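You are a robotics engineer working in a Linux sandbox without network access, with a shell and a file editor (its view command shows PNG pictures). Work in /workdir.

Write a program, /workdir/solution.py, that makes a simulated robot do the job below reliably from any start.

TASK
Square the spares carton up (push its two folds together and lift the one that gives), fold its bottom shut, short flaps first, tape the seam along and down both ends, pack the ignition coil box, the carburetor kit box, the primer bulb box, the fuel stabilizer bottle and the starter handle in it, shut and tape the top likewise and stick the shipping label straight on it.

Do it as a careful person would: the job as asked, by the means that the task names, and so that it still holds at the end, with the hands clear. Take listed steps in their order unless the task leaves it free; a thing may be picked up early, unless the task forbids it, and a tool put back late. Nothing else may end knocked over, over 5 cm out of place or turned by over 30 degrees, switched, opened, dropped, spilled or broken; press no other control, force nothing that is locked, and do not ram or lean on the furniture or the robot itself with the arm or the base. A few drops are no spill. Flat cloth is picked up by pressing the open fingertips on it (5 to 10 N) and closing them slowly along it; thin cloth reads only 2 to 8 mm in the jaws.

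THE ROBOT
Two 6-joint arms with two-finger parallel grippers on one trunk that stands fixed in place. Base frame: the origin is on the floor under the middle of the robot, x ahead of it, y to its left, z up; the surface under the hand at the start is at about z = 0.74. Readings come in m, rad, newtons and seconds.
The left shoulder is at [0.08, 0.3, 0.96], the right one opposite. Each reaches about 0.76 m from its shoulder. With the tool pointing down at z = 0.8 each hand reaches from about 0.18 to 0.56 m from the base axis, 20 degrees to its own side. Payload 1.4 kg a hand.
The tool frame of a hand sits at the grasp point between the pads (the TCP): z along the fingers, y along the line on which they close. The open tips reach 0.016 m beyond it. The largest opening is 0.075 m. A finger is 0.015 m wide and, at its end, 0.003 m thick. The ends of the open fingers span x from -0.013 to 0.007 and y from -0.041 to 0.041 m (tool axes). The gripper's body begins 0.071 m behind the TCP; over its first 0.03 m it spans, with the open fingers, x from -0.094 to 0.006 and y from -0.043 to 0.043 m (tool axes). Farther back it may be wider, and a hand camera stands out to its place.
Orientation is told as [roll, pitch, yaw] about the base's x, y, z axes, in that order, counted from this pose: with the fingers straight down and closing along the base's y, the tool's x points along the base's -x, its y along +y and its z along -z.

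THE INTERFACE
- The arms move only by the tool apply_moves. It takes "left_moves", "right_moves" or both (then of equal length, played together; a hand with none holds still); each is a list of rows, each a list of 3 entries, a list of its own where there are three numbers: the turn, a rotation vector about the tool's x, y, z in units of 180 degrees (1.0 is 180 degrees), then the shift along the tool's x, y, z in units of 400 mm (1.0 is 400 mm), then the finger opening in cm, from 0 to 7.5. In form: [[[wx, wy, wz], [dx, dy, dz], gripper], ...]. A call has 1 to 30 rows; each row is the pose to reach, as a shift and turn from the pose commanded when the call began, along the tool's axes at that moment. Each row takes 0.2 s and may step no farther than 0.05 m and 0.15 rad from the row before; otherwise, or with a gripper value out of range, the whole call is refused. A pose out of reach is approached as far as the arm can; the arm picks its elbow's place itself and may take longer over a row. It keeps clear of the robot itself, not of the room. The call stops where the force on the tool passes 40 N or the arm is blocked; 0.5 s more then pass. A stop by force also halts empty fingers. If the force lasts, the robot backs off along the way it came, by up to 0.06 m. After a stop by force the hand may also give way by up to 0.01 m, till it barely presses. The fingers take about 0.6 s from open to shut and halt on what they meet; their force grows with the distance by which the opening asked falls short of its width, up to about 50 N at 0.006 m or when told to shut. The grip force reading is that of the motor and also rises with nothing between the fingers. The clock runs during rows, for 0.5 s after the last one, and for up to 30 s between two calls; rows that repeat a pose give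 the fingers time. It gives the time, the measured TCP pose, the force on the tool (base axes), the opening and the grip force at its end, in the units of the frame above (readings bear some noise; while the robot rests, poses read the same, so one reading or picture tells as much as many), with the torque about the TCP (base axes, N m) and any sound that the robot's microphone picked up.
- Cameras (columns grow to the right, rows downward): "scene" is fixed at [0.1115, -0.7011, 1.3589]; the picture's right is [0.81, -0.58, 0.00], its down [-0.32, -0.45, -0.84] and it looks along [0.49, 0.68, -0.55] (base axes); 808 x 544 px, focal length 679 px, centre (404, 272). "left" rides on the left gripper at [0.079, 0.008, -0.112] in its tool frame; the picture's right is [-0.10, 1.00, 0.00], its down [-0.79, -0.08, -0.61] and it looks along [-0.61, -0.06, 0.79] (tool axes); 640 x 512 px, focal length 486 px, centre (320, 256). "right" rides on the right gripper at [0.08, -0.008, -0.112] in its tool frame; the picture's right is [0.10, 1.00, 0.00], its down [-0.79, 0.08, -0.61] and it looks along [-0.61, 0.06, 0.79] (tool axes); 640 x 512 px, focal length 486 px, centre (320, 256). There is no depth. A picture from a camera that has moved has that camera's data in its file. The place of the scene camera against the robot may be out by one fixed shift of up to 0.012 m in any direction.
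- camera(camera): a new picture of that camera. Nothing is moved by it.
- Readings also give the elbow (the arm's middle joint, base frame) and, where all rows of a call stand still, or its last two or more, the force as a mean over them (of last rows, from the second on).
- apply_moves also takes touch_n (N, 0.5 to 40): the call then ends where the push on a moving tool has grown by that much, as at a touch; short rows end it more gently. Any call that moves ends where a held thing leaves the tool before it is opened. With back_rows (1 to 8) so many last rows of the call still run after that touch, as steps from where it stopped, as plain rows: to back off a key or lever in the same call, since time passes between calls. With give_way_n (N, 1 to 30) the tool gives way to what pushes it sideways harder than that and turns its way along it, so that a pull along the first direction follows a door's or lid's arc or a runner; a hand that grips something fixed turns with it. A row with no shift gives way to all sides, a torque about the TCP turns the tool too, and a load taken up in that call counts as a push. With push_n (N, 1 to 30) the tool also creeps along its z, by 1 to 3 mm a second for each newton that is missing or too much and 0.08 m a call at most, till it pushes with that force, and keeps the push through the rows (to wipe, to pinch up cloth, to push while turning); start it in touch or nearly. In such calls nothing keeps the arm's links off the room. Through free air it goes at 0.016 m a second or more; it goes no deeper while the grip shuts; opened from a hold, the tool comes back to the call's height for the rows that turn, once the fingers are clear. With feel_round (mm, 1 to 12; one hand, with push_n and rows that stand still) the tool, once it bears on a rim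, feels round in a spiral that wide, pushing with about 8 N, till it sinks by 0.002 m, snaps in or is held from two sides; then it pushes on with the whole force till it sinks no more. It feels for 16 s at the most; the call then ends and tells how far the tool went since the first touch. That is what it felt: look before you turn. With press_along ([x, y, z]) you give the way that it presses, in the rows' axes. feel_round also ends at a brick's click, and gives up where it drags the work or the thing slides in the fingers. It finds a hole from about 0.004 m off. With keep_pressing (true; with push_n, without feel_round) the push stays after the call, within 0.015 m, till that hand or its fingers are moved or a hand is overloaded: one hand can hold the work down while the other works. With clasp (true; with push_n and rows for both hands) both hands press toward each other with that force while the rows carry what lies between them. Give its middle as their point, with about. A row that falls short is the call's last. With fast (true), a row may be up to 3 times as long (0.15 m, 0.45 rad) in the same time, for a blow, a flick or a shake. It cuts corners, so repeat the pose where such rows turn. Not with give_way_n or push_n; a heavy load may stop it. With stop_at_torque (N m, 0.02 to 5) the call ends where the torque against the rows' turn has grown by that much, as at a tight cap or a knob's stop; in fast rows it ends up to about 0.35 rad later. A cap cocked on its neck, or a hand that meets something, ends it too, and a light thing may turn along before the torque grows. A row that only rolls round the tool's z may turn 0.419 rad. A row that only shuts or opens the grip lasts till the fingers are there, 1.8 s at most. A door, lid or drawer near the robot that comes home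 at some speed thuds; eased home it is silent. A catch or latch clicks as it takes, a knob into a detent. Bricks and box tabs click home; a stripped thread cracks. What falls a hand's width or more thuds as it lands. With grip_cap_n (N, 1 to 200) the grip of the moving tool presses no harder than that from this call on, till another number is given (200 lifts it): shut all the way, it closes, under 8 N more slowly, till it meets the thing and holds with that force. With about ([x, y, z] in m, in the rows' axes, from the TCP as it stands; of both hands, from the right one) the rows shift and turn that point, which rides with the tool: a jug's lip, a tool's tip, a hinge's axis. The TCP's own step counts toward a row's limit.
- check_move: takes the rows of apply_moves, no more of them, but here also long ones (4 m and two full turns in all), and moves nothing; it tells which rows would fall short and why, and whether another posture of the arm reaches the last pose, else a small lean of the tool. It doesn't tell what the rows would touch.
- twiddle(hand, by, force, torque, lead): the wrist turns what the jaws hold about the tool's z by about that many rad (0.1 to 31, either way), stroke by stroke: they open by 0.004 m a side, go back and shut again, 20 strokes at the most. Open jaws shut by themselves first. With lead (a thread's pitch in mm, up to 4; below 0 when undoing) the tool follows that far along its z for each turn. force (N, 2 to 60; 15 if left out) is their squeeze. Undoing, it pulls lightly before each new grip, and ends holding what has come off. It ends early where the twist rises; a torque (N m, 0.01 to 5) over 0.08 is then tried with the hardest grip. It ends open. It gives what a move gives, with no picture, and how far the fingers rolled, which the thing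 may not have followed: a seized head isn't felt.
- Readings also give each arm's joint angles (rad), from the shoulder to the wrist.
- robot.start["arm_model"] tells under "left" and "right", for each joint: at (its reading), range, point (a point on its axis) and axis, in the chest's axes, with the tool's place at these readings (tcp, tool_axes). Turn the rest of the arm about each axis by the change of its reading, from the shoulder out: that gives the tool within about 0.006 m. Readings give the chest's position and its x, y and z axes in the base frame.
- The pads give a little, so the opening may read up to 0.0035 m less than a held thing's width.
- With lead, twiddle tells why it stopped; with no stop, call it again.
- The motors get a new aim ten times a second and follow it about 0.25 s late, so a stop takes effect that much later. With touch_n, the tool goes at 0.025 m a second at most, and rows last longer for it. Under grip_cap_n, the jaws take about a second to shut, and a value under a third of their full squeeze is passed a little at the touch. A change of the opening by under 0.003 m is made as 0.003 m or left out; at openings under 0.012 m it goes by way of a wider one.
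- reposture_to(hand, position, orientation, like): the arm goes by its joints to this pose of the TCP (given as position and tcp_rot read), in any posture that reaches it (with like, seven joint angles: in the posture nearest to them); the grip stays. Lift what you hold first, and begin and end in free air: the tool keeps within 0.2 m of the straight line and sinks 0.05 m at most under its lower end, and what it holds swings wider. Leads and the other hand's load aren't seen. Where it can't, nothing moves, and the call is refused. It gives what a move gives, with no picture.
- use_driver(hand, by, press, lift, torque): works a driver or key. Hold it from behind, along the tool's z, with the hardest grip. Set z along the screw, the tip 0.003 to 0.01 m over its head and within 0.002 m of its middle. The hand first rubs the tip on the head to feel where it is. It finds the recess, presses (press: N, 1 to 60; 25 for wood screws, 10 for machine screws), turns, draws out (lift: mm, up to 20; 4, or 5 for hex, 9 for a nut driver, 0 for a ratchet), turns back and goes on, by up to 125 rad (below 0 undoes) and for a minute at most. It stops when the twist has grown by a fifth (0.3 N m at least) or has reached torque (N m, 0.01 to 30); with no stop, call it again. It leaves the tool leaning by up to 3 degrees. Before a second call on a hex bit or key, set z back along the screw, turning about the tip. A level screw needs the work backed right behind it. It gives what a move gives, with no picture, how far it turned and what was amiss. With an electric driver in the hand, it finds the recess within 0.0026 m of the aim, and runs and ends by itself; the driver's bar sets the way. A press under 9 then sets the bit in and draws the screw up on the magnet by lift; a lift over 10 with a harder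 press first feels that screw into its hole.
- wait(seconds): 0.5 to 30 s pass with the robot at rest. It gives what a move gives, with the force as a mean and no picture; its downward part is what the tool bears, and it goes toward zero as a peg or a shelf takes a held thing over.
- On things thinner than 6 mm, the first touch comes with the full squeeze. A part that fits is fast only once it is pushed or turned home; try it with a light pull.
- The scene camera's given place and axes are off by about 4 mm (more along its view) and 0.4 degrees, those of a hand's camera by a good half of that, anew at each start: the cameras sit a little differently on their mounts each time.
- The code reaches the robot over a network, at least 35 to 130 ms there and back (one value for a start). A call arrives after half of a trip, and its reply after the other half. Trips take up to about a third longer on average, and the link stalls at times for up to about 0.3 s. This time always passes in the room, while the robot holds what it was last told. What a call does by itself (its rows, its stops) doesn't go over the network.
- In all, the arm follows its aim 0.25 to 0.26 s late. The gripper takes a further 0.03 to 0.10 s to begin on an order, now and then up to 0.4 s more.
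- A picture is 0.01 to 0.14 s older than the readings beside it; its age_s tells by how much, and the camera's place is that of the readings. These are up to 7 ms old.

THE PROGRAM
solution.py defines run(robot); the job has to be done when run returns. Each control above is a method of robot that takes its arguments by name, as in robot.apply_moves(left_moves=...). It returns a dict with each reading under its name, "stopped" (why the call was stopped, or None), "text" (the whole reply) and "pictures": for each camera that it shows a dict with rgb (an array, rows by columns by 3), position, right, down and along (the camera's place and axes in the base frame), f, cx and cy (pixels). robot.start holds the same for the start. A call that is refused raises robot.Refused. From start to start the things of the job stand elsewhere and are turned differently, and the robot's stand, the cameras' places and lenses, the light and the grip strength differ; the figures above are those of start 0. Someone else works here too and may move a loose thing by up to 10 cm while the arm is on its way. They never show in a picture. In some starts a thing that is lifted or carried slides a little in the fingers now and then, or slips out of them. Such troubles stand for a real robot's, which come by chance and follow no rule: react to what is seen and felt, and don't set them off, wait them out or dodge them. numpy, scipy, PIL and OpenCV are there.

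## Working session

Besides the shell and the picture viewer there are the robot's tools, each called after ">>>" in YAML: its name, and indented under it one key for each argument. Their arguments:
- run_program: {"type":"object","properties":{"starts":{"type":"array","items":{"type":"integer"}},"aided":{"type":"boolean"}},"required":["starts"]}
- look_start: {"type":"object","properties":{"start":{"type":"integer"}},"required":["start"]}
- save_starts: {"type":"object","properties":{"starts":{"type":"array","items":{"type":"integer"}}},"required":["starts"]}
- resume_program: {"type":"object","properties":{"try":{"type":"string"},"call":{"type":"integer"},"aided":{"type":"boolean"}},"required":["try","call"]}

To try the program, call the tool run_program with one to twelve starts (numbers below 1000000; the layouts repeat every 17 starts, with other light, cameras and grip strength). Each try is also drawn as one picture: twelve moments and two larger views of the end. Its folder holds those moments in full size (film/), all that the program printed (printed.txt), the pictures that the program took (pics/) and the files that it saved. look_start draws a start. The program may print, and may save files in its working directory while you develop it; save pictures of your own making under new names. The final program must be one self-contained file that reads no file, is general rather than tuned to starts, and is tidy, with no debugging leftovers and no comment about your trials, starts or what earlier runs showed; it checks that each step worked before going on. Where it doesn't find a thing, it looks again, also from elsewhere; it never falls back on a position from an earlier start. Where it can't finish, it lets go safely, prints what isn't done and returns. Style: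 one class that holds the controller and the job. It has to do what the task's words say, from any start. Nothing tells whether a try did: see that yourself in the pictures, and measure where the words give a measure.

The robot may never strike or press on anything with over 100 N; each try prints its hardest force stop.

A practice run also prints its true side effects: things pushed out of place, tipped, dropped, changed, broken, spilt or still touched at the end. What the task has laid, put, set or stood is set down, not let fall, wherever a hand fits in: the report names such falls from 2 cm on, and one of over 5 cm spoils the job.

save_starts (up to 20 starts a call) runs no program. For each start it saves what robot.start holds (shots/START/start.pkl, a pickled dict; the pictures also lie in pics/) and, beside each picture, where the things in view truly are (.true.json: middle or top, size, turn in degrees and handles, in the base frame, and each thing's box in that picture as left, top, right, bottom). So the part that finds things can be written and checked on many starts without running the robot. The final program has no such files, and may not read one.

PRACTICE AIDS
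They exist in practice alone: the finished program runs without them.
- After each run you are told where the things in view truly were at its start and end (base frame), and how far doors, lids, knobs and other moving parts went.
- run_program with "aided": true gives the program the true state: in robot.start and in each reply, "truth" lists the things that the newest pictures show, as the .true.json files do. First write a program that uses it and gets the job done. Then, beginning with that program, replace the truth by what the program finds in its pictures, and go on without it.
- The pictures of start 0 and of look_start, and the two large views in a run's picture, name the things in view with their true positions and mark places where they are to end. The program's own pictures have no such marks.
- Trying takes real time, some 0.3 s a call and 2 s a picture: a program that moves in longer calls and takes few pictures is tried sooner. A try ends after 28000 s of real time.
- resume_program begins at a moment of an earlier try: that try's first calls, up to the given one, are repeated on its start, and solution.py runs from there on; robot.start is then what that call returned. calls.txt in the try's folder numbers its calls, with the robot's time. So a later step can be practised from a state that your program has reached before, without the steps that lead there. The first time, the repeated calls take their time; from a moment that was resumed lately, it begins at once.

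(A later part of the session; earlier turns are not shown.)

```bash
cd /workdir; cat src/a_geo.py src/b_things.py
```

```text
"""Squares a flat carton up, shuts and tapes its bottom, packs it, shuts and tapes its top and labels it."""
import re
from functools import cache
from itertools import product
from types import SimpleNamespace

import cv2
import numpy as np
from scipy.optimize import least_squares
from scipy.spatial.transform import Rotation

HANDS = ("left", "right")
SIDE = {"left": 1, "right": -1}
OTHER = {"left": "right", "right": "left"}
X, Y, UP = np.eye(3)
ZERO = np.zeros(3)
DOWN = np.diag([-1.0, 1.0, -1.0])
CUBE = np.array(list(product((-1, 0, 1), repeat=3)))
TABLE = 0.74

# The arms: which of the seven readings are real joints, how stiff they are (N m / rad), the lag that
# their friction leaves (rad) and how far they give beyond what their motors read (rad / N m).
JOINTS = [0, 1, 3, 4, 5, 6]
STIFFNESS = np.array([80.0, 80.0, 80.0, 10.0, 10.0, 10.0])
FRICTION = np.array([0.007, 0.007, 0.010, 0.009, 0.007, 0.009])
FLEX = np.radians([0.09, 0.09, 0.12, 0.3, 0.3, 0.3])
TIP = np.array([-0.003, 0.0, 0.016])
COLUMN, ARM_BALLS = np.array([0.06, 0.3, 0.0]), 11


# ---------------------------------------------------------------- geometry

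def vec(*values):
    return np.array(values, float)


def norm(v):
    return np.linalg.norm(v, axis=-1)


def unit(v):
    return v / (norm(v)[..., None] + 1e-12)


def sin(degrees):
    return np.sin(np.radians(degrees))


def cos(degrees):
    return np.cos(np.radians(degrees))


def wrap(degrees, period=360):
    return (degrees + period / 2) % period - period / 2


def heading(v):
    return np.degrees(np.arctan2(v[1], v[0]))


def level(degrees):
    """The level unit vector with this heading."""
    return vec(cos(degrees), sin(degrees), 0)


def turn(rotvec):
    return Rotation.from_rotvec(rotvec).as_matrix()


def about(axis, degrees):
    return turn(np.multiply.outer(np.radians(degrees), axis))


def rotvec_of(R):
    return Rotation.from_matrix(R).as_rotvec()


def frame(z, x):
    """The axes with z as given and x as near to the given as can be."""
    z = unit(z)
    x = unit(x - z * (x @ z))
    return np.stack([x, np.cross(z, x), z], 1)


def box_distance(points, boxes):
    """Signed distances of points (..., 3) from boxes (centre, axes, half sizes): (..., boxes)."""
    centre, axes, half = (np.array(part) for part in zip(*boxes))
    local = points @ axes.transpose(1, 0, 2).reshape(3, -1) - np.einsum("bi,bij->bj", centre, axes).ravel()
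    out = np.abs(local.reshape(*points.shape[:-1], -1, 3)) - half
    beyond = np.maximum(out, 0)
    return np.sqrt(np.einsum("...i,...i", beyond, beyond)) + np.minimum(out.max(-1), 0)


def moved(boxes, origin, axes):
    return [(origin + axes @ c, axes @ R, half) for c, R, half in boxes]


# ---------------------------------------------------------------- arms

def make_arm(model, chest, chest_axes):
    """An arm's geometry in the base frame, with its errors: joint offsets (6), base shift (3), camera mount (6)."""
    axis = unit(np.array(model["axis"])[JOINTS] @ chest_axes)
    return SimpleNamespace(
        at=np.array(model["at"])[JOINTS], range=np.array(model["range"])[JOINTS],
        point=np.array(model["point"])[JOINTS] @ chest_axes + chest, axis=axis,
        skew=np.array([np.cross(np.eye(3), a) for a in axis]),
        tcp=np.array(model["tcp"]) @ chest_axes + chest,
        tool=Rotation.from_matrix((np.array(model["tool_axes"]) @ chest_axes).T).as_matrix(), error=np.zeros(15))


def forward(arm, q):
    """For joint angles (n, 6): the tool's places and axes, and a point on each joint's axis and its direction."""
    d = np.atleast_2d(q) - arm.at
    R, t = np.broadcast_to(np.eye(3), (len(d), 3, 3)), np.zeros((len(d), 3))
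    points, axes = [], []
    for i, K in enumerate(arm.skew):
        points.append(R @ arm.point[i] + t)
        axes.append(R @ arm.axis[i])
        R = R @ (np.eye(3) + np.sin(d[:, i, None, None]) * K + (1 - np.cos(d[:, i, None, None])) * (K @ K))
        t = points[-1] - R @ arm.point[i]
    return R @ arm.tcp + t, R @ arm.tool, np.stack(points, 1), np.stack(axes, 1)


def inverse(arm, p, R):
    """Joint angles for tool poses (n, 3), (n, 3, 3) in closed form, and how far inside their ranges they lie."""
    p, R = np.atleast_2d(p), R.reshape(-1, 3, 3)
    across, z0 = arm.axis[1], arm.tool[:, 2]
    out0 = np.cross(across, UP)

    def planar(v):
        return v @ out0 + 1j * v[2]

    wrist0 = arm.point[5] + arm.axis[5] * ((arm.point[4] - arm.point[5]) @ arm.axis[5])
    upper, fore = planar(arm.point[2] - arm.point[1]), planar(arm.point[3] - arm.point[2])
    wrist = p + R @ (arm.tool.T @ (wrist0 - arm.tcp)) - arm.point[0]
    swing = np.arctan2(wrist[:, 1], wrist[:, 0])
    out = np.stack([np.cos(swing), np.sin(swing), 0 * swing], 1)
    z = R[:, :, 2]
    pitch = -np.angle(((z * out).sum(1) + 1j * z[:, 2]) / planar(z0))
    span = ((wrist * out).sum(1) + 1j * wrist[:, 2] - planar(wrist0 - arm.point[3]) * np.exp(-1j * pitch)
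            - planar(arm.point[1] - arm.point[0]))
    stretch = (abs(span) ** 2 - abs(upper) ** 2 - abs(fore) ** 2) / (2 * abs(upper) * abs(fore))
    elbow = np.arccos(np.clip(stretch, -1, 1)) + np.angle(fore / upper)
    shoulder = -np.angle(span / (upper + fore * np.exp(-1j * elbow)))
    yaw = np.arcsin(np.clip((z * np.cross(UP, out)).sum(1), -1, 1)) - np.arcsin(z0 @ across)
    link = planar(arm.axis[4]) * np.exp(-1j * pitch)
    link = out * link.real[:, None] + UP * link.imag[:, None]
    roll = np.angle((arm.axis[4] @ (arm.tool[:, 0] + 1j * arm.tool[:, 1])) / (link * (R[:, :, 0] + 1j * R[:, :, 1])).sum(1))
    q = arm.at + np.stack([
        np.sign(arm.axis[0, 2]) * (swing - np.arctan2(out0[1], out0[0])), shoulder, elbow, pitch - shoulder - elbow,
        yaw * np.sign(np.cross(arm.axis[4], z0) @ across), roll * np.sign(arm.axis[5] @ z0)], 1)
    middle = arm.range.mean(1)
    q = (q - middle + np.pi) % (2 * np.pi) - np.pi + middle
    margin = np.minimum(q - arm.range[:, 0], arm.range[:, 1] - q).min(1)
    return q, np.minimum(margin, 3 * (0.99 - stretch))


def joint_torques(points, axes, at, force):
    """The torques about the joints of a force (n, 3) that acts at (n, 3)."""
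    return (np.cross(axes, at[:, None] - points) * np.reshape(force, (-1, 1, 3))).sum(2)


def own_weight(arm, q):
    """The torques of the arm's own weight about its joints."""
    p, R, P, A = forward(arm, q)
    lumps = np.stack([(P[:, 1] + P[:, 2]) / 2, P[:, 2], (P[:, 2] + P[:, 3]) / 2, P[:, 3], P[:, 4], P[:, 5],
                      p + R @ vec(-0.04, 0, -0.08)], 1)
    mass = (vec(2, 2, 3, 3, 4, 5, 6) > np.arange(6)[:, None]) * vec(1, 0.4, 0.6, 0.4, 0.4, 0.4, 0.7)
    lever = mass @ lumps - mass.sum(1)[:, None] * P
    return -9.81 * (A[..., 0] * lever[..., 1] - A[..., 1] * lever[..., 0])


def hand_balls(side, opening):
    """Balls (x, y, z, radius) in the tool's axes that fill the hand; the first four are the fingertips."""
    gap = opening / 200
    balls = [(x, s * (gap + 0.0015), 0.0135, 0.0025) for s in (-1, 1) for x in (-0.006, 0.0)]
    for z, back, radius in ((0.003, -0.011, 0.003), (-0.008, -0.016, 0.004), (-0.02, -0.03, 0.006),
                            (-0.034, -0.05, 0.008), (-0.048, -0.068, 0.01), (-0.062, -0.086, 0.011)):
        for x in np.linspace(back + radius, 0.006 - radius, int((0.006 - back) / (2.6 * radius)) + 1):
            balls += [(x, s * (gap + radius), z, radius) for s in (-1, 1)]
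    balls += [(x, y, -0.086, 0.017) for x in (-0.079, -0.044, -0.009) for y in (-0.029, 0, 0.029)]
    balls += [(-0.044, 0, -0.115, 0.034), (-0.044, 0, -0.15, 0.034)]
    balls += [(0.01, side * 0.004, -0.125, 0.012), (0.035, side * 0.006, -0.125, 0.009),
              (0.058, side * 0.007, -0.124, 0.009), (0.087, side * 0.008, -0.123, 0.021)]
    return np.array(balls)


def arm_balls(arm, q, carried):
    """Centres (n, m, 3) and radii (m) of the balls that fill the hand with what it carries, and the arm."""
    p, R, P, A = forward(arm, q)
    upper, fore = P[:, 2] - P[:, 1], P[:, 3] - P[:, 2]
    crank = 0.06 * unit(np.cross(fore, A[:, 1]))
    wrist = p + R @ vec(-0.044, 0, -0.167)
    links = [P[:, 1] + f * upper for f in (0.3, 0.55, 0.8, 1.0)]
    links += [P[:, 2] + f * fore + (1 - f) * crank for f in (0.2, 0.4, 0.6, 0.8, 1.0)]
    links += [(P[:, 3] + wrist) / 2, wrist + 0.055 * unit(P[:, 4] - wrist)]
    centres = np.concatenate([p[:, None] + carried[:, :3] @ R.transpose(0, 2, 1), np.stack(links, 1)], 1)
    return centres + arm.error[6:9], np.r_[carried[:, 3], 0.04, 0.04, 0.04, 0.048, 0.048, np.full(6, 0.038)]


def tool_turns(step=10, rolls=24):
    """Tool orientations spread evenly over all that point down or about level."""
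    count = int(41253 / step ** 2)
    height = 1 - 2 * (np.arange(count) + 0.5) / count
    aims = [frame(level(137.508 * i) * np.sqrt(1 - h * h) + h * UP, X + 0.01 * Y) for i, h in enumerate(height) if h < 0.1]
    return (np.array(aims)[:, None] @ turn(np.outer(np.arange(rolls) * 2 * np.pi / rolls, UP))).reshape(-1, 3, 3)


def touching(point, normal, R):
    """The TCP's place at which the shut fingertips, turned as R (..., 3, 3), touch a face at this point."""
    reach = 0.004 * np.abs(normal @ R[..., 0].T) + 0.003 * np.abs(normal @ R[..., 1].T)
    return point - R @ TIP + np.multiply.outer(reach, normal)


# ---------------------------------------------------------------- the things of the job

LENGTH, WIDTH, HEIGHT, CARD, FLAP = 0.21, 0.15, 0.096, 0.0035, 0.075
BOTTOM, TOP = 0, 1
LONG, SHORT = (0, 2), (1, 3)
CREASE = (0.3, 0.23)
FURNITURE = [(vec(0.5, 0, TABLE - 0.05), np.eye(3), vec(0.6, 0.9, 0.05)),
             (vec(0.05, 0, 0.8), np.eye(3), vec(0.125, 0.445, 0.065)),
             (vec(0.02, 0, 1.3), np.eye(3), vec(0.05, 0.05, 0.5))]

# The tape gun as it lies on its side: x from the handle to the roller, z up from the table.
ROLLER, ROLLER_RADIUS = vec(0.1425, -0.048, 0.031), 0.012
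ROLL, HANDLE = vec(0.039, 0.008, 0.031), vec(-0.0875, -0.0185, 0.0285)
GUN_BOXES = [(HANDLE, np.eye(3), vec(0.066, 0.011, 0.017)), (ROLL, np.eye(3), vec(0.05, 0.05, 0.027)),
             (vec(0.115, -0.027, 0.028), about(UP, -40), vec(0.047, 0.017, 0.028))]
GUN_GRIP, GUN_GRIP_TURN = vec(-0.04, -0.0185, 0.023), np.diag([1.0, -1.0, -1.0])
GUN_WEIGHT, GUN_MIDDLE = 4.5, vec(0.022, -0.006, 0.028)

# The spares in the order of packing: the size (the jaws close along y), the place on the carton's floor (along,
# across, up), and the stretch of x and the width at which to grip. What is tall goes to the middle, so that the
# short flaps can be creased down into the carton.
SPARES = {name: SimpleNamespace(size=vec(*size), slot=vec(*slot), stretch=stretch, width=width)
          for name, size, slot, stretch, width in (
    ("carburetor kit box", (0.075, 0.048, 0.024), (-0.045, -0.032, 0), (-0.024, 0.024), 0.048),
    ("fuel stabilizer bottle", (0.088, 0.044, 0.026), (0.046, -0.032, 0), (-0.026, 0.006), 0.044),
    ("ignition coil box", (0.085, 0.052, 0.036), (0, 0.031, 0), (-0.02, 0.02), 0.052),
    ("primer bulb box", (0.05, 0.04, 0.032), (0, -0.037, 0.026), (-0.008, 0.008), 0.04),
    ("starter handle", (0.044, 0.078, 0.02), (0, 0.027, 0.036), (-0.01, -0.01), 0.026))}
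SPARE_SQUEEZE = 15

# The label's feeder has its front toward -y, and the label juts out over it.
LABEL, LABEL_END, PINCH = vec(0.076, 0.114, 0), vec(0, -0.083, 0.075), 0.014
SHAPES = {name: [(spare.size[2] / 2 * UP, np.eye(3), spare.size / 2)] for name, spare in SPARES.items()}
SHAPES["starter handle"] = [(vec(0.012, 0, 0.01), np.eye(3), vec(0.01, 0.039, 0.01)),
                            (vec(-0.01, 0, 0.01), np.eye(3), vec(0.012, 0.0105, 0.008))]
SHAPES["tape gun"] = GUN_BOXES
SHAPES["label feeder"] = [(0.0375 * UP, np.eye(3), vec(0.06, 0.059, 0.0375))]
SHAPES["leaflet"] = [(vec(0, -0.048, 0.133), about(X, 70), vec(0.21, 0.141, 0.003)),
                     (vec(0, 0.03, 0.09), np.eye(3), vec(0.15, 0.065, 0.09))]

SHAPES["unknown"] = [(vec(0.3, 0, 0.8), np.eye(3), vec(0.8, 0.9, 0.2))]
LABEL_BOX = (LABEL_END + LABEL[1] / 2 * Y, np.eye(3), LABEL / 2 + 0.0002 * UP)


def disc(centre, radius, half_height):
    return [(centre, about(UP, a), vec(radius * cos(11), radius * sin(15), half_height)) for a in range(0, 180, 30)]


# What the things look like: their parts, each with its colours. The first colour tells the thing from the others.
LOOKS = {name: [(SHAPES[name], key + " grey white")] for name, key in zip(SPARES, ("green", "red", "blue", "orange"))}
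LOOKS["fuel stabilizer bottle"] = [([(vec(-0.01, 0, 0.013), np.eye(3), vec(0.033, 0.021, 0.012)),
                                     (vec(0.034, 0, 0.013), np.eye(3), vec(0.01, 0.01, 0.009))], "red grey white"),
                                   ([(vec(-0.01, 0, 0.025), np.eye(3), vec(0.022, 0.015, 0.001))], "white")]
LOOKS["starter handle"] = [([(vec(0.012, 0, 0.01), np.eye(3), vec(0.009, 0.038, 0.008)),
                             (vec(-0.01, 0, 0.01), np.eye(3), vec(0.011, 0.0105, 0.007))], "dark")]
LOOKS["leaflet"] = [(SHAPES["leaflet"][:1], "white card")]
LOOKS["label feeder"] = [(SHAPES["label feeder"] + [LABEL_BOX], "dark grey white"), ([LABEL_BOX], "white")]
LOOKS["tape gun"] = [([(HANDLE, np.eye(3), vec(0.065, 0.01, 0.015))], "red"), (disc(ROLL, 0.053, 0.024), "card red orange")]


def make_thing(origin, axes):
    return SimpleNamespace(origin=origin, axes=axes)


def make_carton(origin, axes, skew=90.0, flaps=None):
    """A carton: x along it, z to its top, the front wall at +y. Flaps: bottom and top of front, right, back, left."""
    return SimpleNamespace(origin=origin, axes=axes, skew=skew, flaps=np.zeros((2, 4)) if flaps is None else flaps)


def altered(thing, **changes):
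    return SimpleNamespace(**{**vars(thing), **changes})


def shifted(thing, change):
    """The thing, shifted by x, y and turned about the upright by so many degrees."""
    return altered(thing, origin=thing.origin + vec(*change[:2], 0), axes=about(UP, change[2]) @ thing.axes)


def bent(carton, end, flaps, angle):
    angles = carton.flaps.copy()
    angles[end, list(flaps)] = angle
    return altered(carton, flaps=angles)


def walls(carton):
    """For each wall: its middle, the direction along it, the direction into the carton and half its length."""
    rise = WIDTH * vec(cos(carton.skew), -sin(carton.skew), 0)
    a, b = -LENGTH / 2 * X, LENGTH / 2 * X
    corners = carton.origin + (np.array([a, b, b + rise, a + rise, a]) - rise / 2) @ carton.axes.T
    along = unit(np.diff(corners, axis=0))
    inward = np.cross(along, carton.axes[:, 2])
    return (corners[:-1] + corners[1:]) / 2 - inward * CARD / 2, along, inward, vec(LENGTH, WIDTH, LENGTH, WIDTH) / 2


def flap_frame(carton, end, wall, angle):
    """A flap's hinge, the direction from there to its edge, and its outer face's normal."""
    middle, _, inward, _ = walls(carton)
    out = (2 * end - 1) * carton.axes[:, 2]
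    hinge = middle[wall] + out * (HEIGHT / 2 - CARD * (wall % 2))
    return hinge, out * cos(angle) + inward[wall] * sin(angle), out * sin(angle) - inward[wall] * cos(angle)


def panels(carton):
    """The four walls, the four bottom flaps and the four top flaps as boxes."""
    middle, along, inward, half = walls(carton)
    z, rim = carton.axes[:, 2], HEIGHT / 2 - CARD * (np.arange(4) % 2)
    boxes = [(middle[i], np.stack([along[i], z, inward[i]], 1), vec(half[i], rim[i], CARD / 2)) for i in range(4)]
    for end, i in product((BOTTOM, TOP), range(4)):
        out, c, s = (2 * end - 1) * z, cos(carton.flaps[end, i]), sin(carton.flaps[end, i])
        edge = out * c + inward[i] * s
        boxes.append((middle[i] + out * rim[i] + edge * FLAP / 2, np.stack([along[i], edge, out * s - inward[i] * c], 1),
                      vec(half[i] - 0.003, FLAP / 2, CARD / 2)))
    return boxes


def lowest(boxes):
    return min(c[2] - np.abs(R[2]) @ half for c, R, half in boxes)


def standing(carton, **changes):
    """The carton, changed, at the height at which it rests on the table."""
    carton = altered(carton, **changes)
    return altered(carton, origin=carton.origin + (TABLE - lowest(panels(carton))) * UP)


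def flat_carton(x, y, bearing):
    """The carton as it lies flat on its front wall; the fold that gives points along the bearing."""
    return standing(make_carton(vec(x, y, 0), about(UP, bearing) @ about(X, -90), 2.0))


def opened(carton, skew):
    """The carton with its walls at this angle and its front wall where it was."""
    return altered(carton, skew=skew, origin=carton.origin + walls(carton)[0][0] - walls(altered(carton, skew=skew))[0][0])


def parts_of(name, thing):
    """What a thing looks like where it is: boxes and their colours."""
    if name == "carton":
        return [(panels(thing), "card")]
    return [(moved(boxes, thing.origin, thing.axes), colours) for boxes, colours in LOOKS[name]]


def gun_balls():
    """Balls that fill the gun, in the axes of the tool that holds it."""
    balls = [(*(HANDLE + x * X), 0.018) for x in (-0.05, -0.02, 0.01, 0.04)]
    balls += [(*(ROLL + 0.036 * level(a) + z * UP), 0.018) for a in range(0, 360, 45) for z in (-0.012, 0.012)]
    balls += [(*(ROLLER + vec(x, y, z)), 0.012) for x, y in ((0, 0), (-0.022, 0.016), (-0.045, 0.025))
              for z in (-0.018, 0, 0.014)]
    balls = np.array(balls)
    return np.c_[(balls[:, :3] - GUN_GRIP) @ GUN_GRIP_TURN, balls[:, 3]]


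def gun_pose(roller, travel, lean):
    """The tool pose that puts the roller here, rolling along travel, with the gun's nose leading by lean degrees."""
    axes = frame(np.cross(UP, travel), travel * sin(lean) - UP * cos(lean))
    return roller + axes @ (GUN_GRIP - ROLLER), axes @ GUN_GRIP_TURN


def spare_balls(name, place, axes):
    """Balls that fill a spare, in the axes of a tool that has this place and these axes in the spare's."""
    size = SPARES[name].size
    corners = np.array(list(product((-1, 0, 1), (-1, 0, 1), (0,)))) * (size - size[2]) / 2 + size[2] / 2 * UP
    return np.c_[(corners - place) @ axes, np.full(len(corners), size[2] / 2 + 0.002)]
```

```bash
cd /workdir; cat src/c_see.py src/d_move.py
```

```text
# ---------------------------------------------------------------- pictures

# A tint is log(red / green) + i log(blue / green). Colours: the hue, seen from the table's tint, and the
# strengths between which a pixel comes to count.
TABLE_TINT, GREY_TINT = -0.05 - 0.08j, 0.08 + 0.09j
COLOURS = {"blue": (130, 0.1, 0.4), "green": (-150, 0.12, 0.4), "red": (0, 0.25, 0.6), "orange": (-47, 0.5, 0.75),
           "card": (-41, 0.03, 0.36)}
EDGE = np.r_[np.linspace(0.04, 0.16, 10), 0, -np.linspace(0.16, 0.04, 10)]

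# How far off the arms, the scene camera and a thing's pose may be, and how far from a model edges are sought.
ARM_SPREAD, SCENE_SPREAD = np.repeat([0.02, 0.02, 0.01, 0.002, 0.004], 3), np.repeat([0.007, 0.006], 3)
POSE_SPREAD = vec(0.03, 0.03, 15)
NEAR = (0.012, 0.007, 0.004, 0.004)
FAR = (0.03, 0.02) + NEAR


def ramp(value, low, high):
    return np.clip((value - low) / (high - low), 0, 1)


def camera_pose(shot):
    axes = np.array([shot["right"], shot["down"], shot["along"]]).T
    return np.array(shot["position"]), Rotation.from_matrix(axes).as_matrix()


def project(picture, points):
    """The pixels (..., 2) of points (..., 3), and their depths."""
    local = (points - picture.eye) @ picture.axes
    return picture.centre + picture.focal * local[..., :2] / np.maximum(local[..., 2:], 0.01), local[..., 2]


def blocked(eye, points, boxes, reach=np.inf):
    """Whether the rays from the eye through the points meet a box within reach (1 is as far as the point)."""
    centre, axes, half = (np.array(part) for part in zip(*boxes))
    start = np.einsum("...bi,bij->...bj", eye[..., None, :] - centre, axes)
    rays = np.einsum("ni,bij->nbj", points - eye, axes) + 1e-12
    a, b = (-half - start) / rays, (half - start) / rays
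    near, far = np.minimum(a, b).max(2), np.maximum(a, b).min(2)
    return ((near < far) & (far > 0) & (near < reach)).any(1)


def shadow(picture, hulls):
    """The pixels that convex bodies cover, each given by its corners."""
    cover = np.zeros((2 * picture.centre[::-1]).astype(int), np.uint8)
    for corners in hulls:
        pixels, depth = project(picture, corners)
        if depth.min() > 0.01:
            cv2.fillConvexPoly(cover, cv2.convexHull(np.clip(pixels, -9000, 9000).astype(np.int32)), 1)
    return cover


def develop(picture, rgb, hulls, usual):
    """Gives a picture its tint and light as against the table's, nan where the hulls cover it; tells the table's tint."""
    logs = np.log(cv2.GaussianBlur(rgb.astype(np.float32), (0, 0), 0.9) + 8)
    tint, light = logs[..., 0] - logs[..., 1] + 1j * (logs[..., 2] - logs[..., 1]), logs.mean(2)
    cover = shadow(picture, hulls)
    cover[410:] |= picture.source in HANDS
    grid = np.dstack([*np.mgrid[0.2:0.8:60j, -0.55:0.55:110j], np.full((60, 110), TABLE)])
    some = sample(np.dstack([tint.real, tint.imag, cover]), project(picture, grid)[0])
    some, table = some[some[..., 2] == 0] @ [1, 1j, 0], usual
    for _ in range(6):
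        weights = np.exp(-np.abs(some - table) ** 2 / 0.0025)
        table = ((weights * some).sum() + 20 * usual) / (weights.sum() + 20)
    tint = tint - table
    bare = (np.exp(-np.abs(tint) ** 2 / 0.002) * (1 - cover) * (light > 4.2))[::8, ::8] + 1e-6
    lit = bare * light[::8, ::8]
    local = (cv2.GaussianBlur(lit, (0, 0), 3) + 0.01 * lit.sum() / bare.sum()) / (cv2.GaussianBlur(bare, (0, 0), 3) + 0.01)
    picture.image = np.dstack([tint.real, tint.imag, light - cv2.resize(local, light.shape[::-1])]).astype(np.float32)
    picture.image[cover > 0] = np.nan
    return table


def sample(image, pixels):
    """An image's values at pixels (n, m, 2); nan outside it."""
    pixels = np.clip(pixels, -9, 9999).astype(np.float32) - 0.5
    return cv2.remap(np.asarray(image, np.float32), pixels, None, cv2.INTER_LINEAR, borderValue=(np.nan,) * 3)


def likeness(picture, pixels, colours):
    """How much the pixels (n, m, 2) look like one of these colours, from 0 to 1; nan where they can't be seen."""
    values = sample(picture.image, pixels)
    seen = ~np.isnan(values[..., 0])
    tint, light, maps = values[seen, 0] + 1j * values[seen, 1], values[seen, 2], []
    pale = ramp(np.abs(tint - 0.8 * GREY_TINT), 0.28, 0.18)
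    grey = ramp((tint * np.conj(GREY_TINT)).real / abs(GREY_TINT) ** 2, 0.2, 0.8)
    for colour in colours.split():
        if colour in COLOURS:
            hue, low, high = COLOURS[colour]
            maps.append(ramp(np.abs(tint), low, high) * ramp(np.abs(wrap(np.angle(tint, deg=True) - hue)), 36, 20))
        else:
            maps.append(pale * {"grey": grey, "white": ramp(light, 0.06, 0.26), "dark": grey * ramp(light, -0.2, -0.55)}[colour])
    values[seen, 0] = np.max(maps, 0)
    return values[..., 0]


def box_points(boxes, which, places):
    centre, axes, half = (np.array(part)[which] for part in zip(*boxes))
    return centre + np.einsum("nij,nj->ni", axes, places * half)


def outline(picture, boxes, others):
    """Points on the outline of boxes that the others don't hide.

    For each: the box, the place in it (-1 to 1 each way), the pixel and the outward normal."""
    which, places, ways = [], [], []
    for i, (centre, axes, half) in enumerate(boxes):
        eye, step = (picture.eye - centre) @ axes, 9 * max(norm(picture.eye - centre), 0.2) / picture.focal
        for a, b, c in product(range(3), (-1, 1), (-1, 1)):
            count = int(2 * half[a] / step + 0.5)
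            if count and (b * eye[a - 1] > half[a - 1]) != (c * eye[a - 2] > half[a - 2]):
                edge = np.zeros((count, 3))
                edge[:, a], edge[:, a - 1], edge[:, a - 2] = (2 * np.arange(count) + 1) / count - 1, b, c
                which, places, ways = which + [i] * count, places + list(edge), ways + [axes[:, a]] * count
    which, places, ways = np.array(which, int), np.reshape(places, (-1, 3)), np.reshape(ways, (-1, 3))
    points = box_points(boxes, which, places)
    pixels, depth = project(picture, points)
    out = unit(np.cross(ways, points - picture.eye))
    out *= (np.sign((out * (points - box_points(boxes, which, 0))).sum(1)) * depth / picture.focal)[:, None]
    keep = (depth > 0.04) & (np.abs(pixels - picture.centre) < picture.centre - 4).all(1)
    for beyond, among, reach in ((0.3, boxes, np.inf), (5, boxes, np.inf), (0, others, 0.98)):
        keep[keep] = ~blocked(picture.eye, (points + beyond * out)[keep], among, reach)
    return which[keep], places[keep], pixels[keep], unit(out[keep] @ picture.axes[:, :2])


def find_edges(picture, colours, pixels, normals, reach):
    """How far along the normals the colours end (nan where they don't), and which points can be seen at all."""
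    steps = np.arange(-reach - 5, reach + 5.1, 0.5)
    profiles = likeness(picture, pixels[:, None] + normals[:, None] * steps[:, None], colours)
    drop = np.lib.stride_tricks.sliding_window_view(profiles, len(EDGE), 1) @ EDGE
    best = np.nan_to_num(drop - 0.25 * np.abs(steps[10:-10]) / reach, nan=-1).argmax(1)
    return np.where(drop[np.arange(len(best)), best] > 0.35, steps[10:-10][best], np.nan), ~np.isnan(drop[:, 2 * reach])


def fit(build, guess, spread, pictures, reaches, others, expected=0):
    """Fits a model to the edges in pictures. build(values) gives its parts and may move the cameras.

    Gives the values, the share of the outline in sight that lies on an edge, and that outline's length in points."""
    values = np.array(guess, float)
    for reach in (*reaches, None):
        matches, good, seen = [], 0, 0
        for (k, (boxes, colours)), picture in product(enumerate(build(values)), pictures):
            which, places, pixels, normals = outline(picture, boxes, others)
            if len(which):
                scale = picture.focal / max(norm(boxes[0][0] - picture.eye), 0.15)
                far = max(3, round((reach or 0.006) * scale))
                offsets, visible = find_edges(picture, colours, pixels, normals, far)
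                ok = ~np.isnan(offsets)
                good, seen = good + (visible & (np.abs(offsets) < max(2, 0.003 * scale))).sum(), seen + visible.sum()
                targets = (pixels * normals).sum(1) + offsets
                matches.append((k, picture, which[ok], places[ok], normals[ok], targets[ok], np.full(ok.sum(), far / 4)))
        if reach is None or not matches:
            return values, good / max(seen, 1), seen

        def misses(trial):
            parts = build(trial)
            return np.concatenate([(project(picture, box_points(parts[k][0], which, places))[0] * normals).sum(1) - targets
                                   for k, picture, which, places, normals, targets, _ in matches])

        miss, scales = misses(values), np.concatenate([match[-1] for match in matches])
        slopes = np.stack([misses(values + 1e-3 * step) - miss for step in np.diag(spread)], 1) * 1e3
        change = np.zeros(len(values))
        for _ in range(8):
            weighted = slopes.T / (1 + ((miss + slopes @ change) / scales) ** 2) / np.maximum(2 * scales, 3) ** 2
            change = -np.linalg.solve(weighted @ slopes + np.eye(len(values)), weighted @ miss + (values - expected) / spread)
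        values = values + change * spread


def search(parts, middle, face, pictures, others, reach, bearings, random):
    """The likeliest changes (x, y, turn about the middle) that bring parts to where the pictures show them.

    face: axes whose third is the way in which the thing chiefly shows. What the other boxes cover doesn't count."""
    marks, free = [], [1 - shadow(picture, [c + (CUBE * (half + 0.004)) @ R.T for c, R, half in others]) for picture in pictures]
    for boxes, colours in parts:
        boxes = moved(boxes, -vec(*middle[:2], TABLE), np.eye(3))
        inside = box_points(boxes, np.arange(100) % len(boxes), random.uniform(-0.9, 0.9, (100, 3)))
        local = inside @ face
        width = 0.012 + 0.04 * np.ptp(local, axis=0).max()
        ring = random.uniform(local.min(0) - 2 * width * (1 - UP), local.max(0) + 2 * width * (1 - UP), (1500, 3)) @ face.T
        marks += [(inside, colours, 1), (ring[np.abs(box_distance(ring, boxes).min(1) - width) < width / 2][:50], colours, -0.5)]
    marks.append((marks[0][0], parts[0][1].split()[0], 1))
    cell = 0.55 * width
    count, rim = int(reach / cell), int(max(norm(points[:, :2]).max() for points, _, _ in marks) / cell) + 1
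    grid = cell * np.moveaxis(np.mgrid[-count - rim:count + rim + 1, -count - rim:count + rim + 1], 0, -1)

    @cache
    def evidence(colours, height):
        """The sum over the pictures, each counted by how large it shows a face: to be multiplied by the face's normal."""
        world, total = np.dstack([middle[:2] + grid, np.full(grid.shape[:2], TABLE + 1.5 * cell * height)]), 0
        for picture, mask in zip(pictures, free):
            view, pixels = (picture.eye - world) / (picture.eye[2] - TABLE), project(picture, world)[0]
            seen = np.nan_to_num((likeness(picture, pixels, colours) - 0.4) * sample(mask, pixels))
            total = total + view * (seen / np.maximum(norm(view), 0.5) ** 3)[..., None]
        return total.astype(np.float32)

    size, found = 2 * count + 1, []
    scores = np.zeros((len(bearings), size, size))
    for score, axes in zip(scores, about(UP, bearings)):
        for points, colours, weight in marks:
            cells = np.round(points @ axes.T / vec(cell, cell, 1.5 * cell)).astype(int) + [rim, rim, 0]
            layers = {k: evidence(colours, k) @ np.float32(axes @ face[:, 2]) for k in set(cells[:, 2])}
            score += weight / len(points) * sum(layers[k][i:i + size, j:j + size] for i, j, k in cells)
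        score[(middle[:2] + grid[rim:-rim, rim:-rim]) @ (axes @ face)[:2, 2] > 0.01] = -9
    for _ in range(4):
        k, i, j = np.unravel_index(scores.argmax(), scores.shape)
        found.append(np.r_[grid[i + rim, j + rim], bearings[k]])
        scores[np.abs(wrap(bearings - bearings[k])) < 45, max(i - 5, 0):i + 6, max(j - 5, 0):j + 6] = -9
    return found


class Packer:
    """The controller of both arms, and the job."""

    def __init__(self, robot):
        self.robot, self.reading = robot, robot.start
        chest, chest_axes = np.array(self.reading["chest position"]), np.array(self.reading["chest axes"])
        self.arm = {h: make_arm(self.reading["arm_model"][h], chest, chest_axes) for h in HANDS}
        self.hand = {h: SimpleNamespace(grip=7.5, contact=TIP, load=None, weight=0.0, middle=ZERO, held=np.zeros((0, 4)))
                     for h in HANDS}
        self.turns, self.random = tool_turns(), np.random.default_rng(0)
        self.things, self.carton, self.scene_error = {}, None, np.zeros(6)
        self.tints = {source: [TABLE_TINT] for source in ("scene", *HANDS)}
        for h in HANDS:
            (p, R), (eye, axes) = self.read_pose(h), camera_pose(self.reading["pictures"][h])
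            self.arm[h].mount = (eye - p) @ R, R.T @ axes
            self.resync(h)

    # ------------------------------------------------------------ where the arms are

    def angles(self, h):
        return np.array(self.reading[h + "_joint angles"])[JOINTS]

    def commanded(self, h):
        """The pose that the motors are aiming at, from the torques that they give."""
        arm, q = self.arm[h], self.angles(h)
        p, _, P, A = forward(arm, q)
        torques = joint_torques(P, A, p, self.reading[h + "_ft_force"]) + A @ self.reading[h + "_wrist_torque"]
        p, R, _, _ = forward(arm, q - torques / STIFFNESS)
        return p[0], R[0]

    def read_pose(self, h):
        turned = Rotation.from_euler("xyz", self.reading[h + "_tcp_rot"]).as_matrix()
        return np.array(self.reading[h + "_position"]), turned @ DOWN

    def load_torques(self, h, q, push):
        """The torques about the joints of what the hand carries and of the answer to its push."""
        hand = self.hand[h]
        p, R, P, A = forward(self.arm[h], q)
        return joint_torques(P, A, p + R @ hand.middle, -hand.weight * UP) - joint_torques(P, A, p + R @ hand.contact, push)

    def posture(self, h):
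        """The joint angles as they truly are."""
        arm, q = self.arm[h], self.angles(h)
        return q + arm.error[:6] + FLEX * (own_weight(arm, q) + self.load_torques(h, q, self.hand[h].push))[0]

    def pose_at(self, h, q):
        p, R, _, _ = forward(self.arm[h], q)
        return p[0] + self.arm[h].error[6:9], R[0]

    def pose(self, h):
        return self.pose_at(h, self.posture(h))

    def aim(self, h):
        return self.pose_at(h, self.hand[h].q)

    def point(self, h):
        """Where the point that the hand works with is."""
        p, R = self.pose(h)
        return p + R @ self.hand[h].contact

    def felt(self, h):
        """The force with which the hand pushes, from how far it has stayed behind its aim."""
        hand = self.hand[h]
        p, R, P, A = forward(self.arm[h], hand.q)
        levers = np.cross(A[0], p + R @ hand.contact - P[0]) / (STIFFNESS * FRICTION)[:, None]
        return hand.push + np.linalg.lstsq(levers, (hand.q - self.posture(h)) / FRICTION, rcond=None)[0]

    def solve(self, h, p, R):
        return inverse(self.arm[h], p - self.arm[h].error[6:9], R)

    def resync(self, h):
        hand = self.hand[h]
        hand.push, hand.lag, hand.trim = ZERO, np.zeros(6), np.zeros(6)
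        hand.q, hand.command = self.posture(h), self.read_pose(h)

    # ------------------------------------------------------------ moving

    def play(self, rows, **options):
        """Runs {hand: (postures, grips, pushes)}, with aims that make up for load, friction and the arms' errors."""
        aims, lags = {}, {}
        for h, (q, grip, push) in rows.items():
            arm, hand = self.arm[h], self.hand[h]
            load, lags[h] = self.load_torques(h, q, push), [hand.lag]
            for step in np.diff(q, axis=0, prepend=[hand.q]):
                lags[h].append(np.clip(lags[h][-1] + step / 0.002, -1, 1))
            motors = (q - arm.error[:6] - FLEX * (own_weight(arm, q) + load) - load / STIFFNESS
                      + FRICTION * lags[h][1:] + hand.trim)
            p, R, _, _ = forward(arm, np.clip(motors, arm.range[:, 0] + 0.01, arm.range[:, 1] - 0.01))
            aims[h] = np.r_[[hand.command[0]], p], np.r_[[hand.command[1]], R]
        shifts = {h: np.diff(p, axis=0) for h, (p, _) in aims.items()}
        turns = {h: rotvec_of(R[:-1].transpose(0, 2, 1) @ R[1:]) for h, (_, R) in aims.items()}
        parts = np.max([np.maximum(norm(shifts[h]) / 0.048, norm(turns[h]) / 0.145) for h in rows], 0).astype(int) + 1
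        index, share = np.repeat(np.arange(len(parts)), parts), np.concatenate([np.arange(1, n + 1) / n for n in parts])
        aims = {h: (p[index] + shifts[h][index] * share[:, None], R[index] @ turn(turns[h][index] * share[:, None]))
                for h, (p, R) in aims.items()}
        first = 0
        while first < len(index):
            steps = {}
            for h, (p, R) in aims.items():
                p0, R0 = self.hand[h].command
                steps[h] = rotvec_of(R0.T @ R[first:first + 30]) / np.pi, (p[first:first + 30] - p0) @ R0 / 0.4
            wide = np.flatnonzero(np.max([norm(w) for w, _ in steps.values()], 0) > 0.9)
            count = wide[0] if len(wide) else min(30, len(index) - first)
            self.reading = self.robot.apply_moves(**options, **{
                h + "_moves": [[w[k].tolist(), d[k].tolist(), float(rows[h][1][index[first + k]])] for k in range(count)]
                for h, (w, d) in steps.items()})
            short = re.search(r"out of reach.*?row (\d+)", self.reading["text"])
            first += int(short[1]) if short else count
            for h, (q, grip, push) in rows.items():
                hand, k = self.hand[h], index[first - 1]
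                hand.q, hand.grip, hand.push, hand.lag = q[k], grip[k], push[k], lags[h][k + 1]
                hand.command = aims[h][0][first - 1], aims[h][1][first - 1]
            reset = [h for h in HANDS if self.reading["stopped"] or f"{h} hand out of reach" in self.reading["text"]]
            for h in reset:
                self.resync(h)
            if reset:
                return False
        return True

    def move(self, ways, speed=0.12, hold=0, **options):
        """Moves along straight lines through {hand: [(p, R, grip, push), ...]}; what is left out or None stays."""
        last = {h: (*self.aim(h), self.hand[h].grip, self.hand[h].push) for h in ways}
        rows = {h: [] for h in ways}
        for i in range(max(len(way) for way in ways.values())):
            ends = {}
            for h, way in ways.items():
                given = (*way[min(i, len(way) - 1)], None, None, None)
                ends[h] = [old if new is None else new for old, new in zip(last[h], given)]
            turns = {h: rotvec_of(last[h][1].T @ ends[h][1]) for h in ways}
            count = 1 + int(max(max(norm(ends[h][0] - last[h][0]) / (0.2 * speed), norm(turns[h]) / min(0.12, 2 * speed),
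                                    norm(ends[h][3] - last[h][3]) / 2.5) for h in ways))
            for h, share in product(ways, np.arange(1, count + 1) / count):
                (p0, R0, _, f0), (p1, _, grip, f1) = last[h], ends[h]
                rows[h].append((p0 + (p1 - p0) * share, R0 @ turn(turns[h] * share), grip, f0 + (f1 - f0) * share))
            last = ends
        for h in ways:
            p, R, grip, push = (np.array(part) for part in zip(*rows[h] + rows[h][-1:] * hold))
            q, margin = self.solve(h, p, R)
            if margin.min() < min(-0.04, margin[0] - 0.02):
                raise RuntimeError(f"the {h} hand can't reach where it has to go")
            rows[h] = q, grip, push
        return self.play(rows, **options)

    def settle(self, *hands, within=0.0012):
        """Trims the aims till the hands have come to rest where they should."""
        for _ in range(3):
            rows = {}
            for h in hands:
                hand, (p, R) = self.hand[h], self.aim(h)
                if norm(self.point(h) - p - R @ hand.contact) > within:
                    miss = hand.q - self.posture(h)
                    hand.trim = hand.trim + np.where(np.abs(miss) > 0.0015, miss, 0)
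                    rows[h] = np.array([hand.q] * 2), [hand.grip] * 2, np.array([hand.push] * 2)
            if not rows or not self.play(rows):
                return

    def nudge(self, h, shift=ZERO, grip=None, push=None, **options):
        return self.move({h: [(self.aim(h)[0] + shift, None, grip, push)]}, **options)

    def wait(self, seconds):
        self.reading = self.robot.wait(seconds=seconds)

    # ------------------------------------------------------------ keeping clear

    def obstacles(self, *without):
        things = {name: moved(SHAPES[name], thing.origin, thing.axes) for name, thing in self.things.items()}
        things["carton"] = panels(self.carton) if self.carton else []
        return FURNITURE + [box for name, boxes in things.items() if name not in without for box in boxes]

    def balls(self, h, q=None, grip=None):
        hand = self.hand[h]
        carried = np.r_[hand_balls(SIDE[h], hand.grip if grip is None else grip), hand.held]
        return arm_balls(self.arm[h], hand.q if q is None else q, carried)

    @staticmethod
    def gaps(balls, boxes, other=None):
        """How far each ball (n, m) is from the boxes and from the other arm's balls."""
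        centres, radii = balls
        low, high = centres.min((0, 1)) - 0.09, centres.max((0, 1)) + 0.09
        near = [b for b in boxes if (np.abs(b[0] - (low + high) / 2) < (high - low) / 2 + np.abs(b[1]) @ b[2]).all()]
        gap = box_distance(centres, near).min(-1) if near else np.full(centres.shape[:2], 0.1)
        if other is not None:
            there, sizes = other[0][0], other[1]
            square = (centres ** 2).sum(-1)[..., None] - 2 * centres @ there.T + (there ** 2).sum(-1)
            gap = np.minimum(gap, (np.sqrt(np.maximum(square, 0)) - sizes).min(-1) - 0.008)
        hand = centres[:, :-ARM_BALLS]
        columns = np.hypot(hand[..., 0] - COLUMN[0], np.abs(hand[..., 1]) - COLUMN[1]) - 0.075
        gap[:, :-ARM_BALLS] = np.minimum(gap[:, :-ARM_BALLS], columns + np.maximum(hand[..., 2] - 1.05, 0))
        return gap - radii

    def ease(self, h, p, R, grip, boxes, touched=(), other=None):
        """Rates tool poses: 1 and more is at ease, under 0 is out of reach or in the way of something.

        The fingertips may touch the boxes named so, and the rest of the hand needs less room the nearer it is to them."""
        q, margin = self.solve(h, p, R)
        rating = (margin - 0.02) / 0.12
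        for chunk in np.array_split(np.flatnonzero(rating > 0), 1 + (rating > 0).sum() // 200):
            if len(chunk):
                balls = self.balls(h, q[chunk], grip)
                away = norm(balls[0][0][:, None] - balls[0][0][:4]).min(1)
                need = np.minimum(0.002 + 0.2 * away, 0.015)
                room = np.minimum(self.gaps(balls, boxes, other) / np.maximum(need, 0.006),
                                  np.where(away > 0, (self.gaps(balls, touched) + 0.001) / need, 9))
                rating[chunk] = np.minimum(rating[chunk], room.min(1))
        return rating

    def best(self, h, stages, costs, grip=0):
        """The best candidate and its worth. A stage: the candidates' poses, the boxes to avoid and to touch, other balls."""
        rating = np.full(len(costs), 1.3)
        for p, R, *_ in stages:
            rating = np.minimum(rating, (self.solve(h, p, R)[1] - 0.02) / 0.12)
        order = np.argsort(costs - rating)
        order = order[rating[order] > 0]
        found, worth = None, -np.inf
        for first in range(0, len(order), 150):
            keep = order[first:first + 150]
            for p, R, *around in stages:
                keep = keep[(rating[keep] > 0) & (rating[keep] - costs[keep] > worth)]
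                if len(keep):
                    rating[keep] = np.minimum(rating[keep], self.ease(h, p[keep], R[keep], grip, *around))
            for k in keep[rating[keep] > 0]:
                if rating[k] - costs[k] > worth:
                    found, worth = k, rating[k] - costs[k]
        return found, worth

    def route(self, h, goal, grip, without=()):
        """Postures that lead to the goal posture clear of everything, or None."""
        start, boxes, other = self.hand[h].q, self.obstacles(*without), self.balls(OTHER[h])
        grip, limits = max(grip, self.hand[h].grip), self.arm[h].range
        ends = self.balls(h, np.array([start, goal]), grip)
        end_gaps = self.gaps(ends, boxes, other)

        def line(a, b):
            return np.linspace(a, b, int(np.abs(b - a).max() / 0.04) + 2)[1:]

        def free(a, b):
            balls = self.balls(h, line(a, b), grip)
            need = np.min([gap - 0.002 + 0.15 * norm(balls[0] - at) for at, gap in zip(ends[0], end_gaps)], 0)
            return np.logical_and.accumulate((self.gaps(balls, boxes, other) > np.minimum(need, 0.022)).all(1))

        def backed_off(q):
            p, R = self.pose_at(h, q)
            shifts = [d * way for d in (0.04, 0.08, 0.15) for way in (UP, -R[:, 2], unit(UP - R[:, 2]))]
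            near, margin = self.solve(h, p + np.array(shifts), np.array([R] * len(shifts)))
            return [[q]] + [[q, n] for n in near[margin > 0.02] if free(q, n)[-1]]

        def length(nodes):
            return np.abs(np.diff(nodes, axis=0) * vec(2, 2, 1.5, 1, 1, 0.8)).max(1).sum()

        def grow(tree, toward):
            branch = min(tree, key=lambda way: np.abs(way[-1] - toward).sum())
            steps = free(branch[-1], toward)
            if steps.any():
                tree.append(branch + [line(branch[-1], toward)[steps][-1]])
            return steps[-1]

        def search():
            trees = backed_off(start), backed_off(goal)
            for way in sorted((a + [b[-1]] + b[::-1] for a, b in product(*trees)), key=length):
                if all(free(a, b)[-1] for a, b in zip(way, way[1:])):
                    return way
            for i in range(400):
                a, b = trees[i % 2], trees[1 - i % 2]
                around = (a[-1][-1], (start + goal) / 2)[self.random.integers(2)] + vec(0, -0.15, -0.15, 0.15, 0, 0)
                grow(a, np.clip(self.random.normal(around, 0.45), limits[:, 0] + 0.05, limits[:, 1] - 0.05))
                if grow(b, a[-1][-1]):
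                    return trees[0][-1] + trees[1][-1][::-1]
            return None

        if free(start, goal)[-1]:
            return line(start, goal)
        way, found = search(), []
        while way and len(way) > 1:
            skip = next((k for k in range(len(way) - 1, 1, -1) if free(way[0], way[k])[-1]), 1)
            found, way = found + list(line(way[0], way[skip])), way[skip:]
        return np.array(found) if found else None

    def travel(self, h, p, R, grip=None, without=()):
        """Takes a hand to a pose through free air."""
        hand = self.hand[h]
        grip = hand.grip if grip is None else grip
        goal, margin = self.solve(h, p, R)
        for _ in range(3):
            way = self.route(h, goal[0], grip, without) if margin[0] > -0.02 else None
            if way is None:
                break
            way = np.r_[[hand.q], way]
            places, axes, _, _ = forward(self.arm[h], way)
            steps = np.max([norm(np.diff(places, axis=0)) / 0.045, np.abs(np.diff(way, axis=0)).max(1) / 0.14,
                            norm(rotvec_of(axes[:-1].transpose(0, 2, 1) @ axes[1:])) / 0.135], 0)
            run = np.r_[0, np.cumsum(steps + 1e-9)]
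            at = np.r_[np.linspace(0, max(run[-1] - 0.4, 0), int(run[-1]) + 2)[1:], run[-1]]
            q = np.stack([np.interp(at, run, joint) for joint in way.T], 1)
            hand.trim = np.zeros(6)
            if self.play({h: (q, [grip] * len(q), np.zeros((len(q), 3)))}):
                return
        raise RuntimeError(f"the {h} hand found no free way")

    def reach(self, ways):
        """Takes both hands to the beginnings of their ways, in whichever order works."""
        for first in sorted(ways, key=lambda h: -norm(self.aim(h)[0] - ways[OTHER[h]][0][0]))[::-1]:
            if self.route(first, self.solve(first, *ways[first][0][:2])[0][0], ways[first][0][2]) is not None:
                break
        else:
            self.park(OTHER[first])
        for h in (first, OTHER[first]):
            self.travel(h, *ways[h][0][:3])

    def park(self, h):
        out = 35 * SIDE[h]
        self.travel(h, COLUMN * vec(1, SIDE[h], 1) + 0.25 * level(out) + 1.05 * UP, about(UP, out) @ about(Y, -25) @ DOWN)
```

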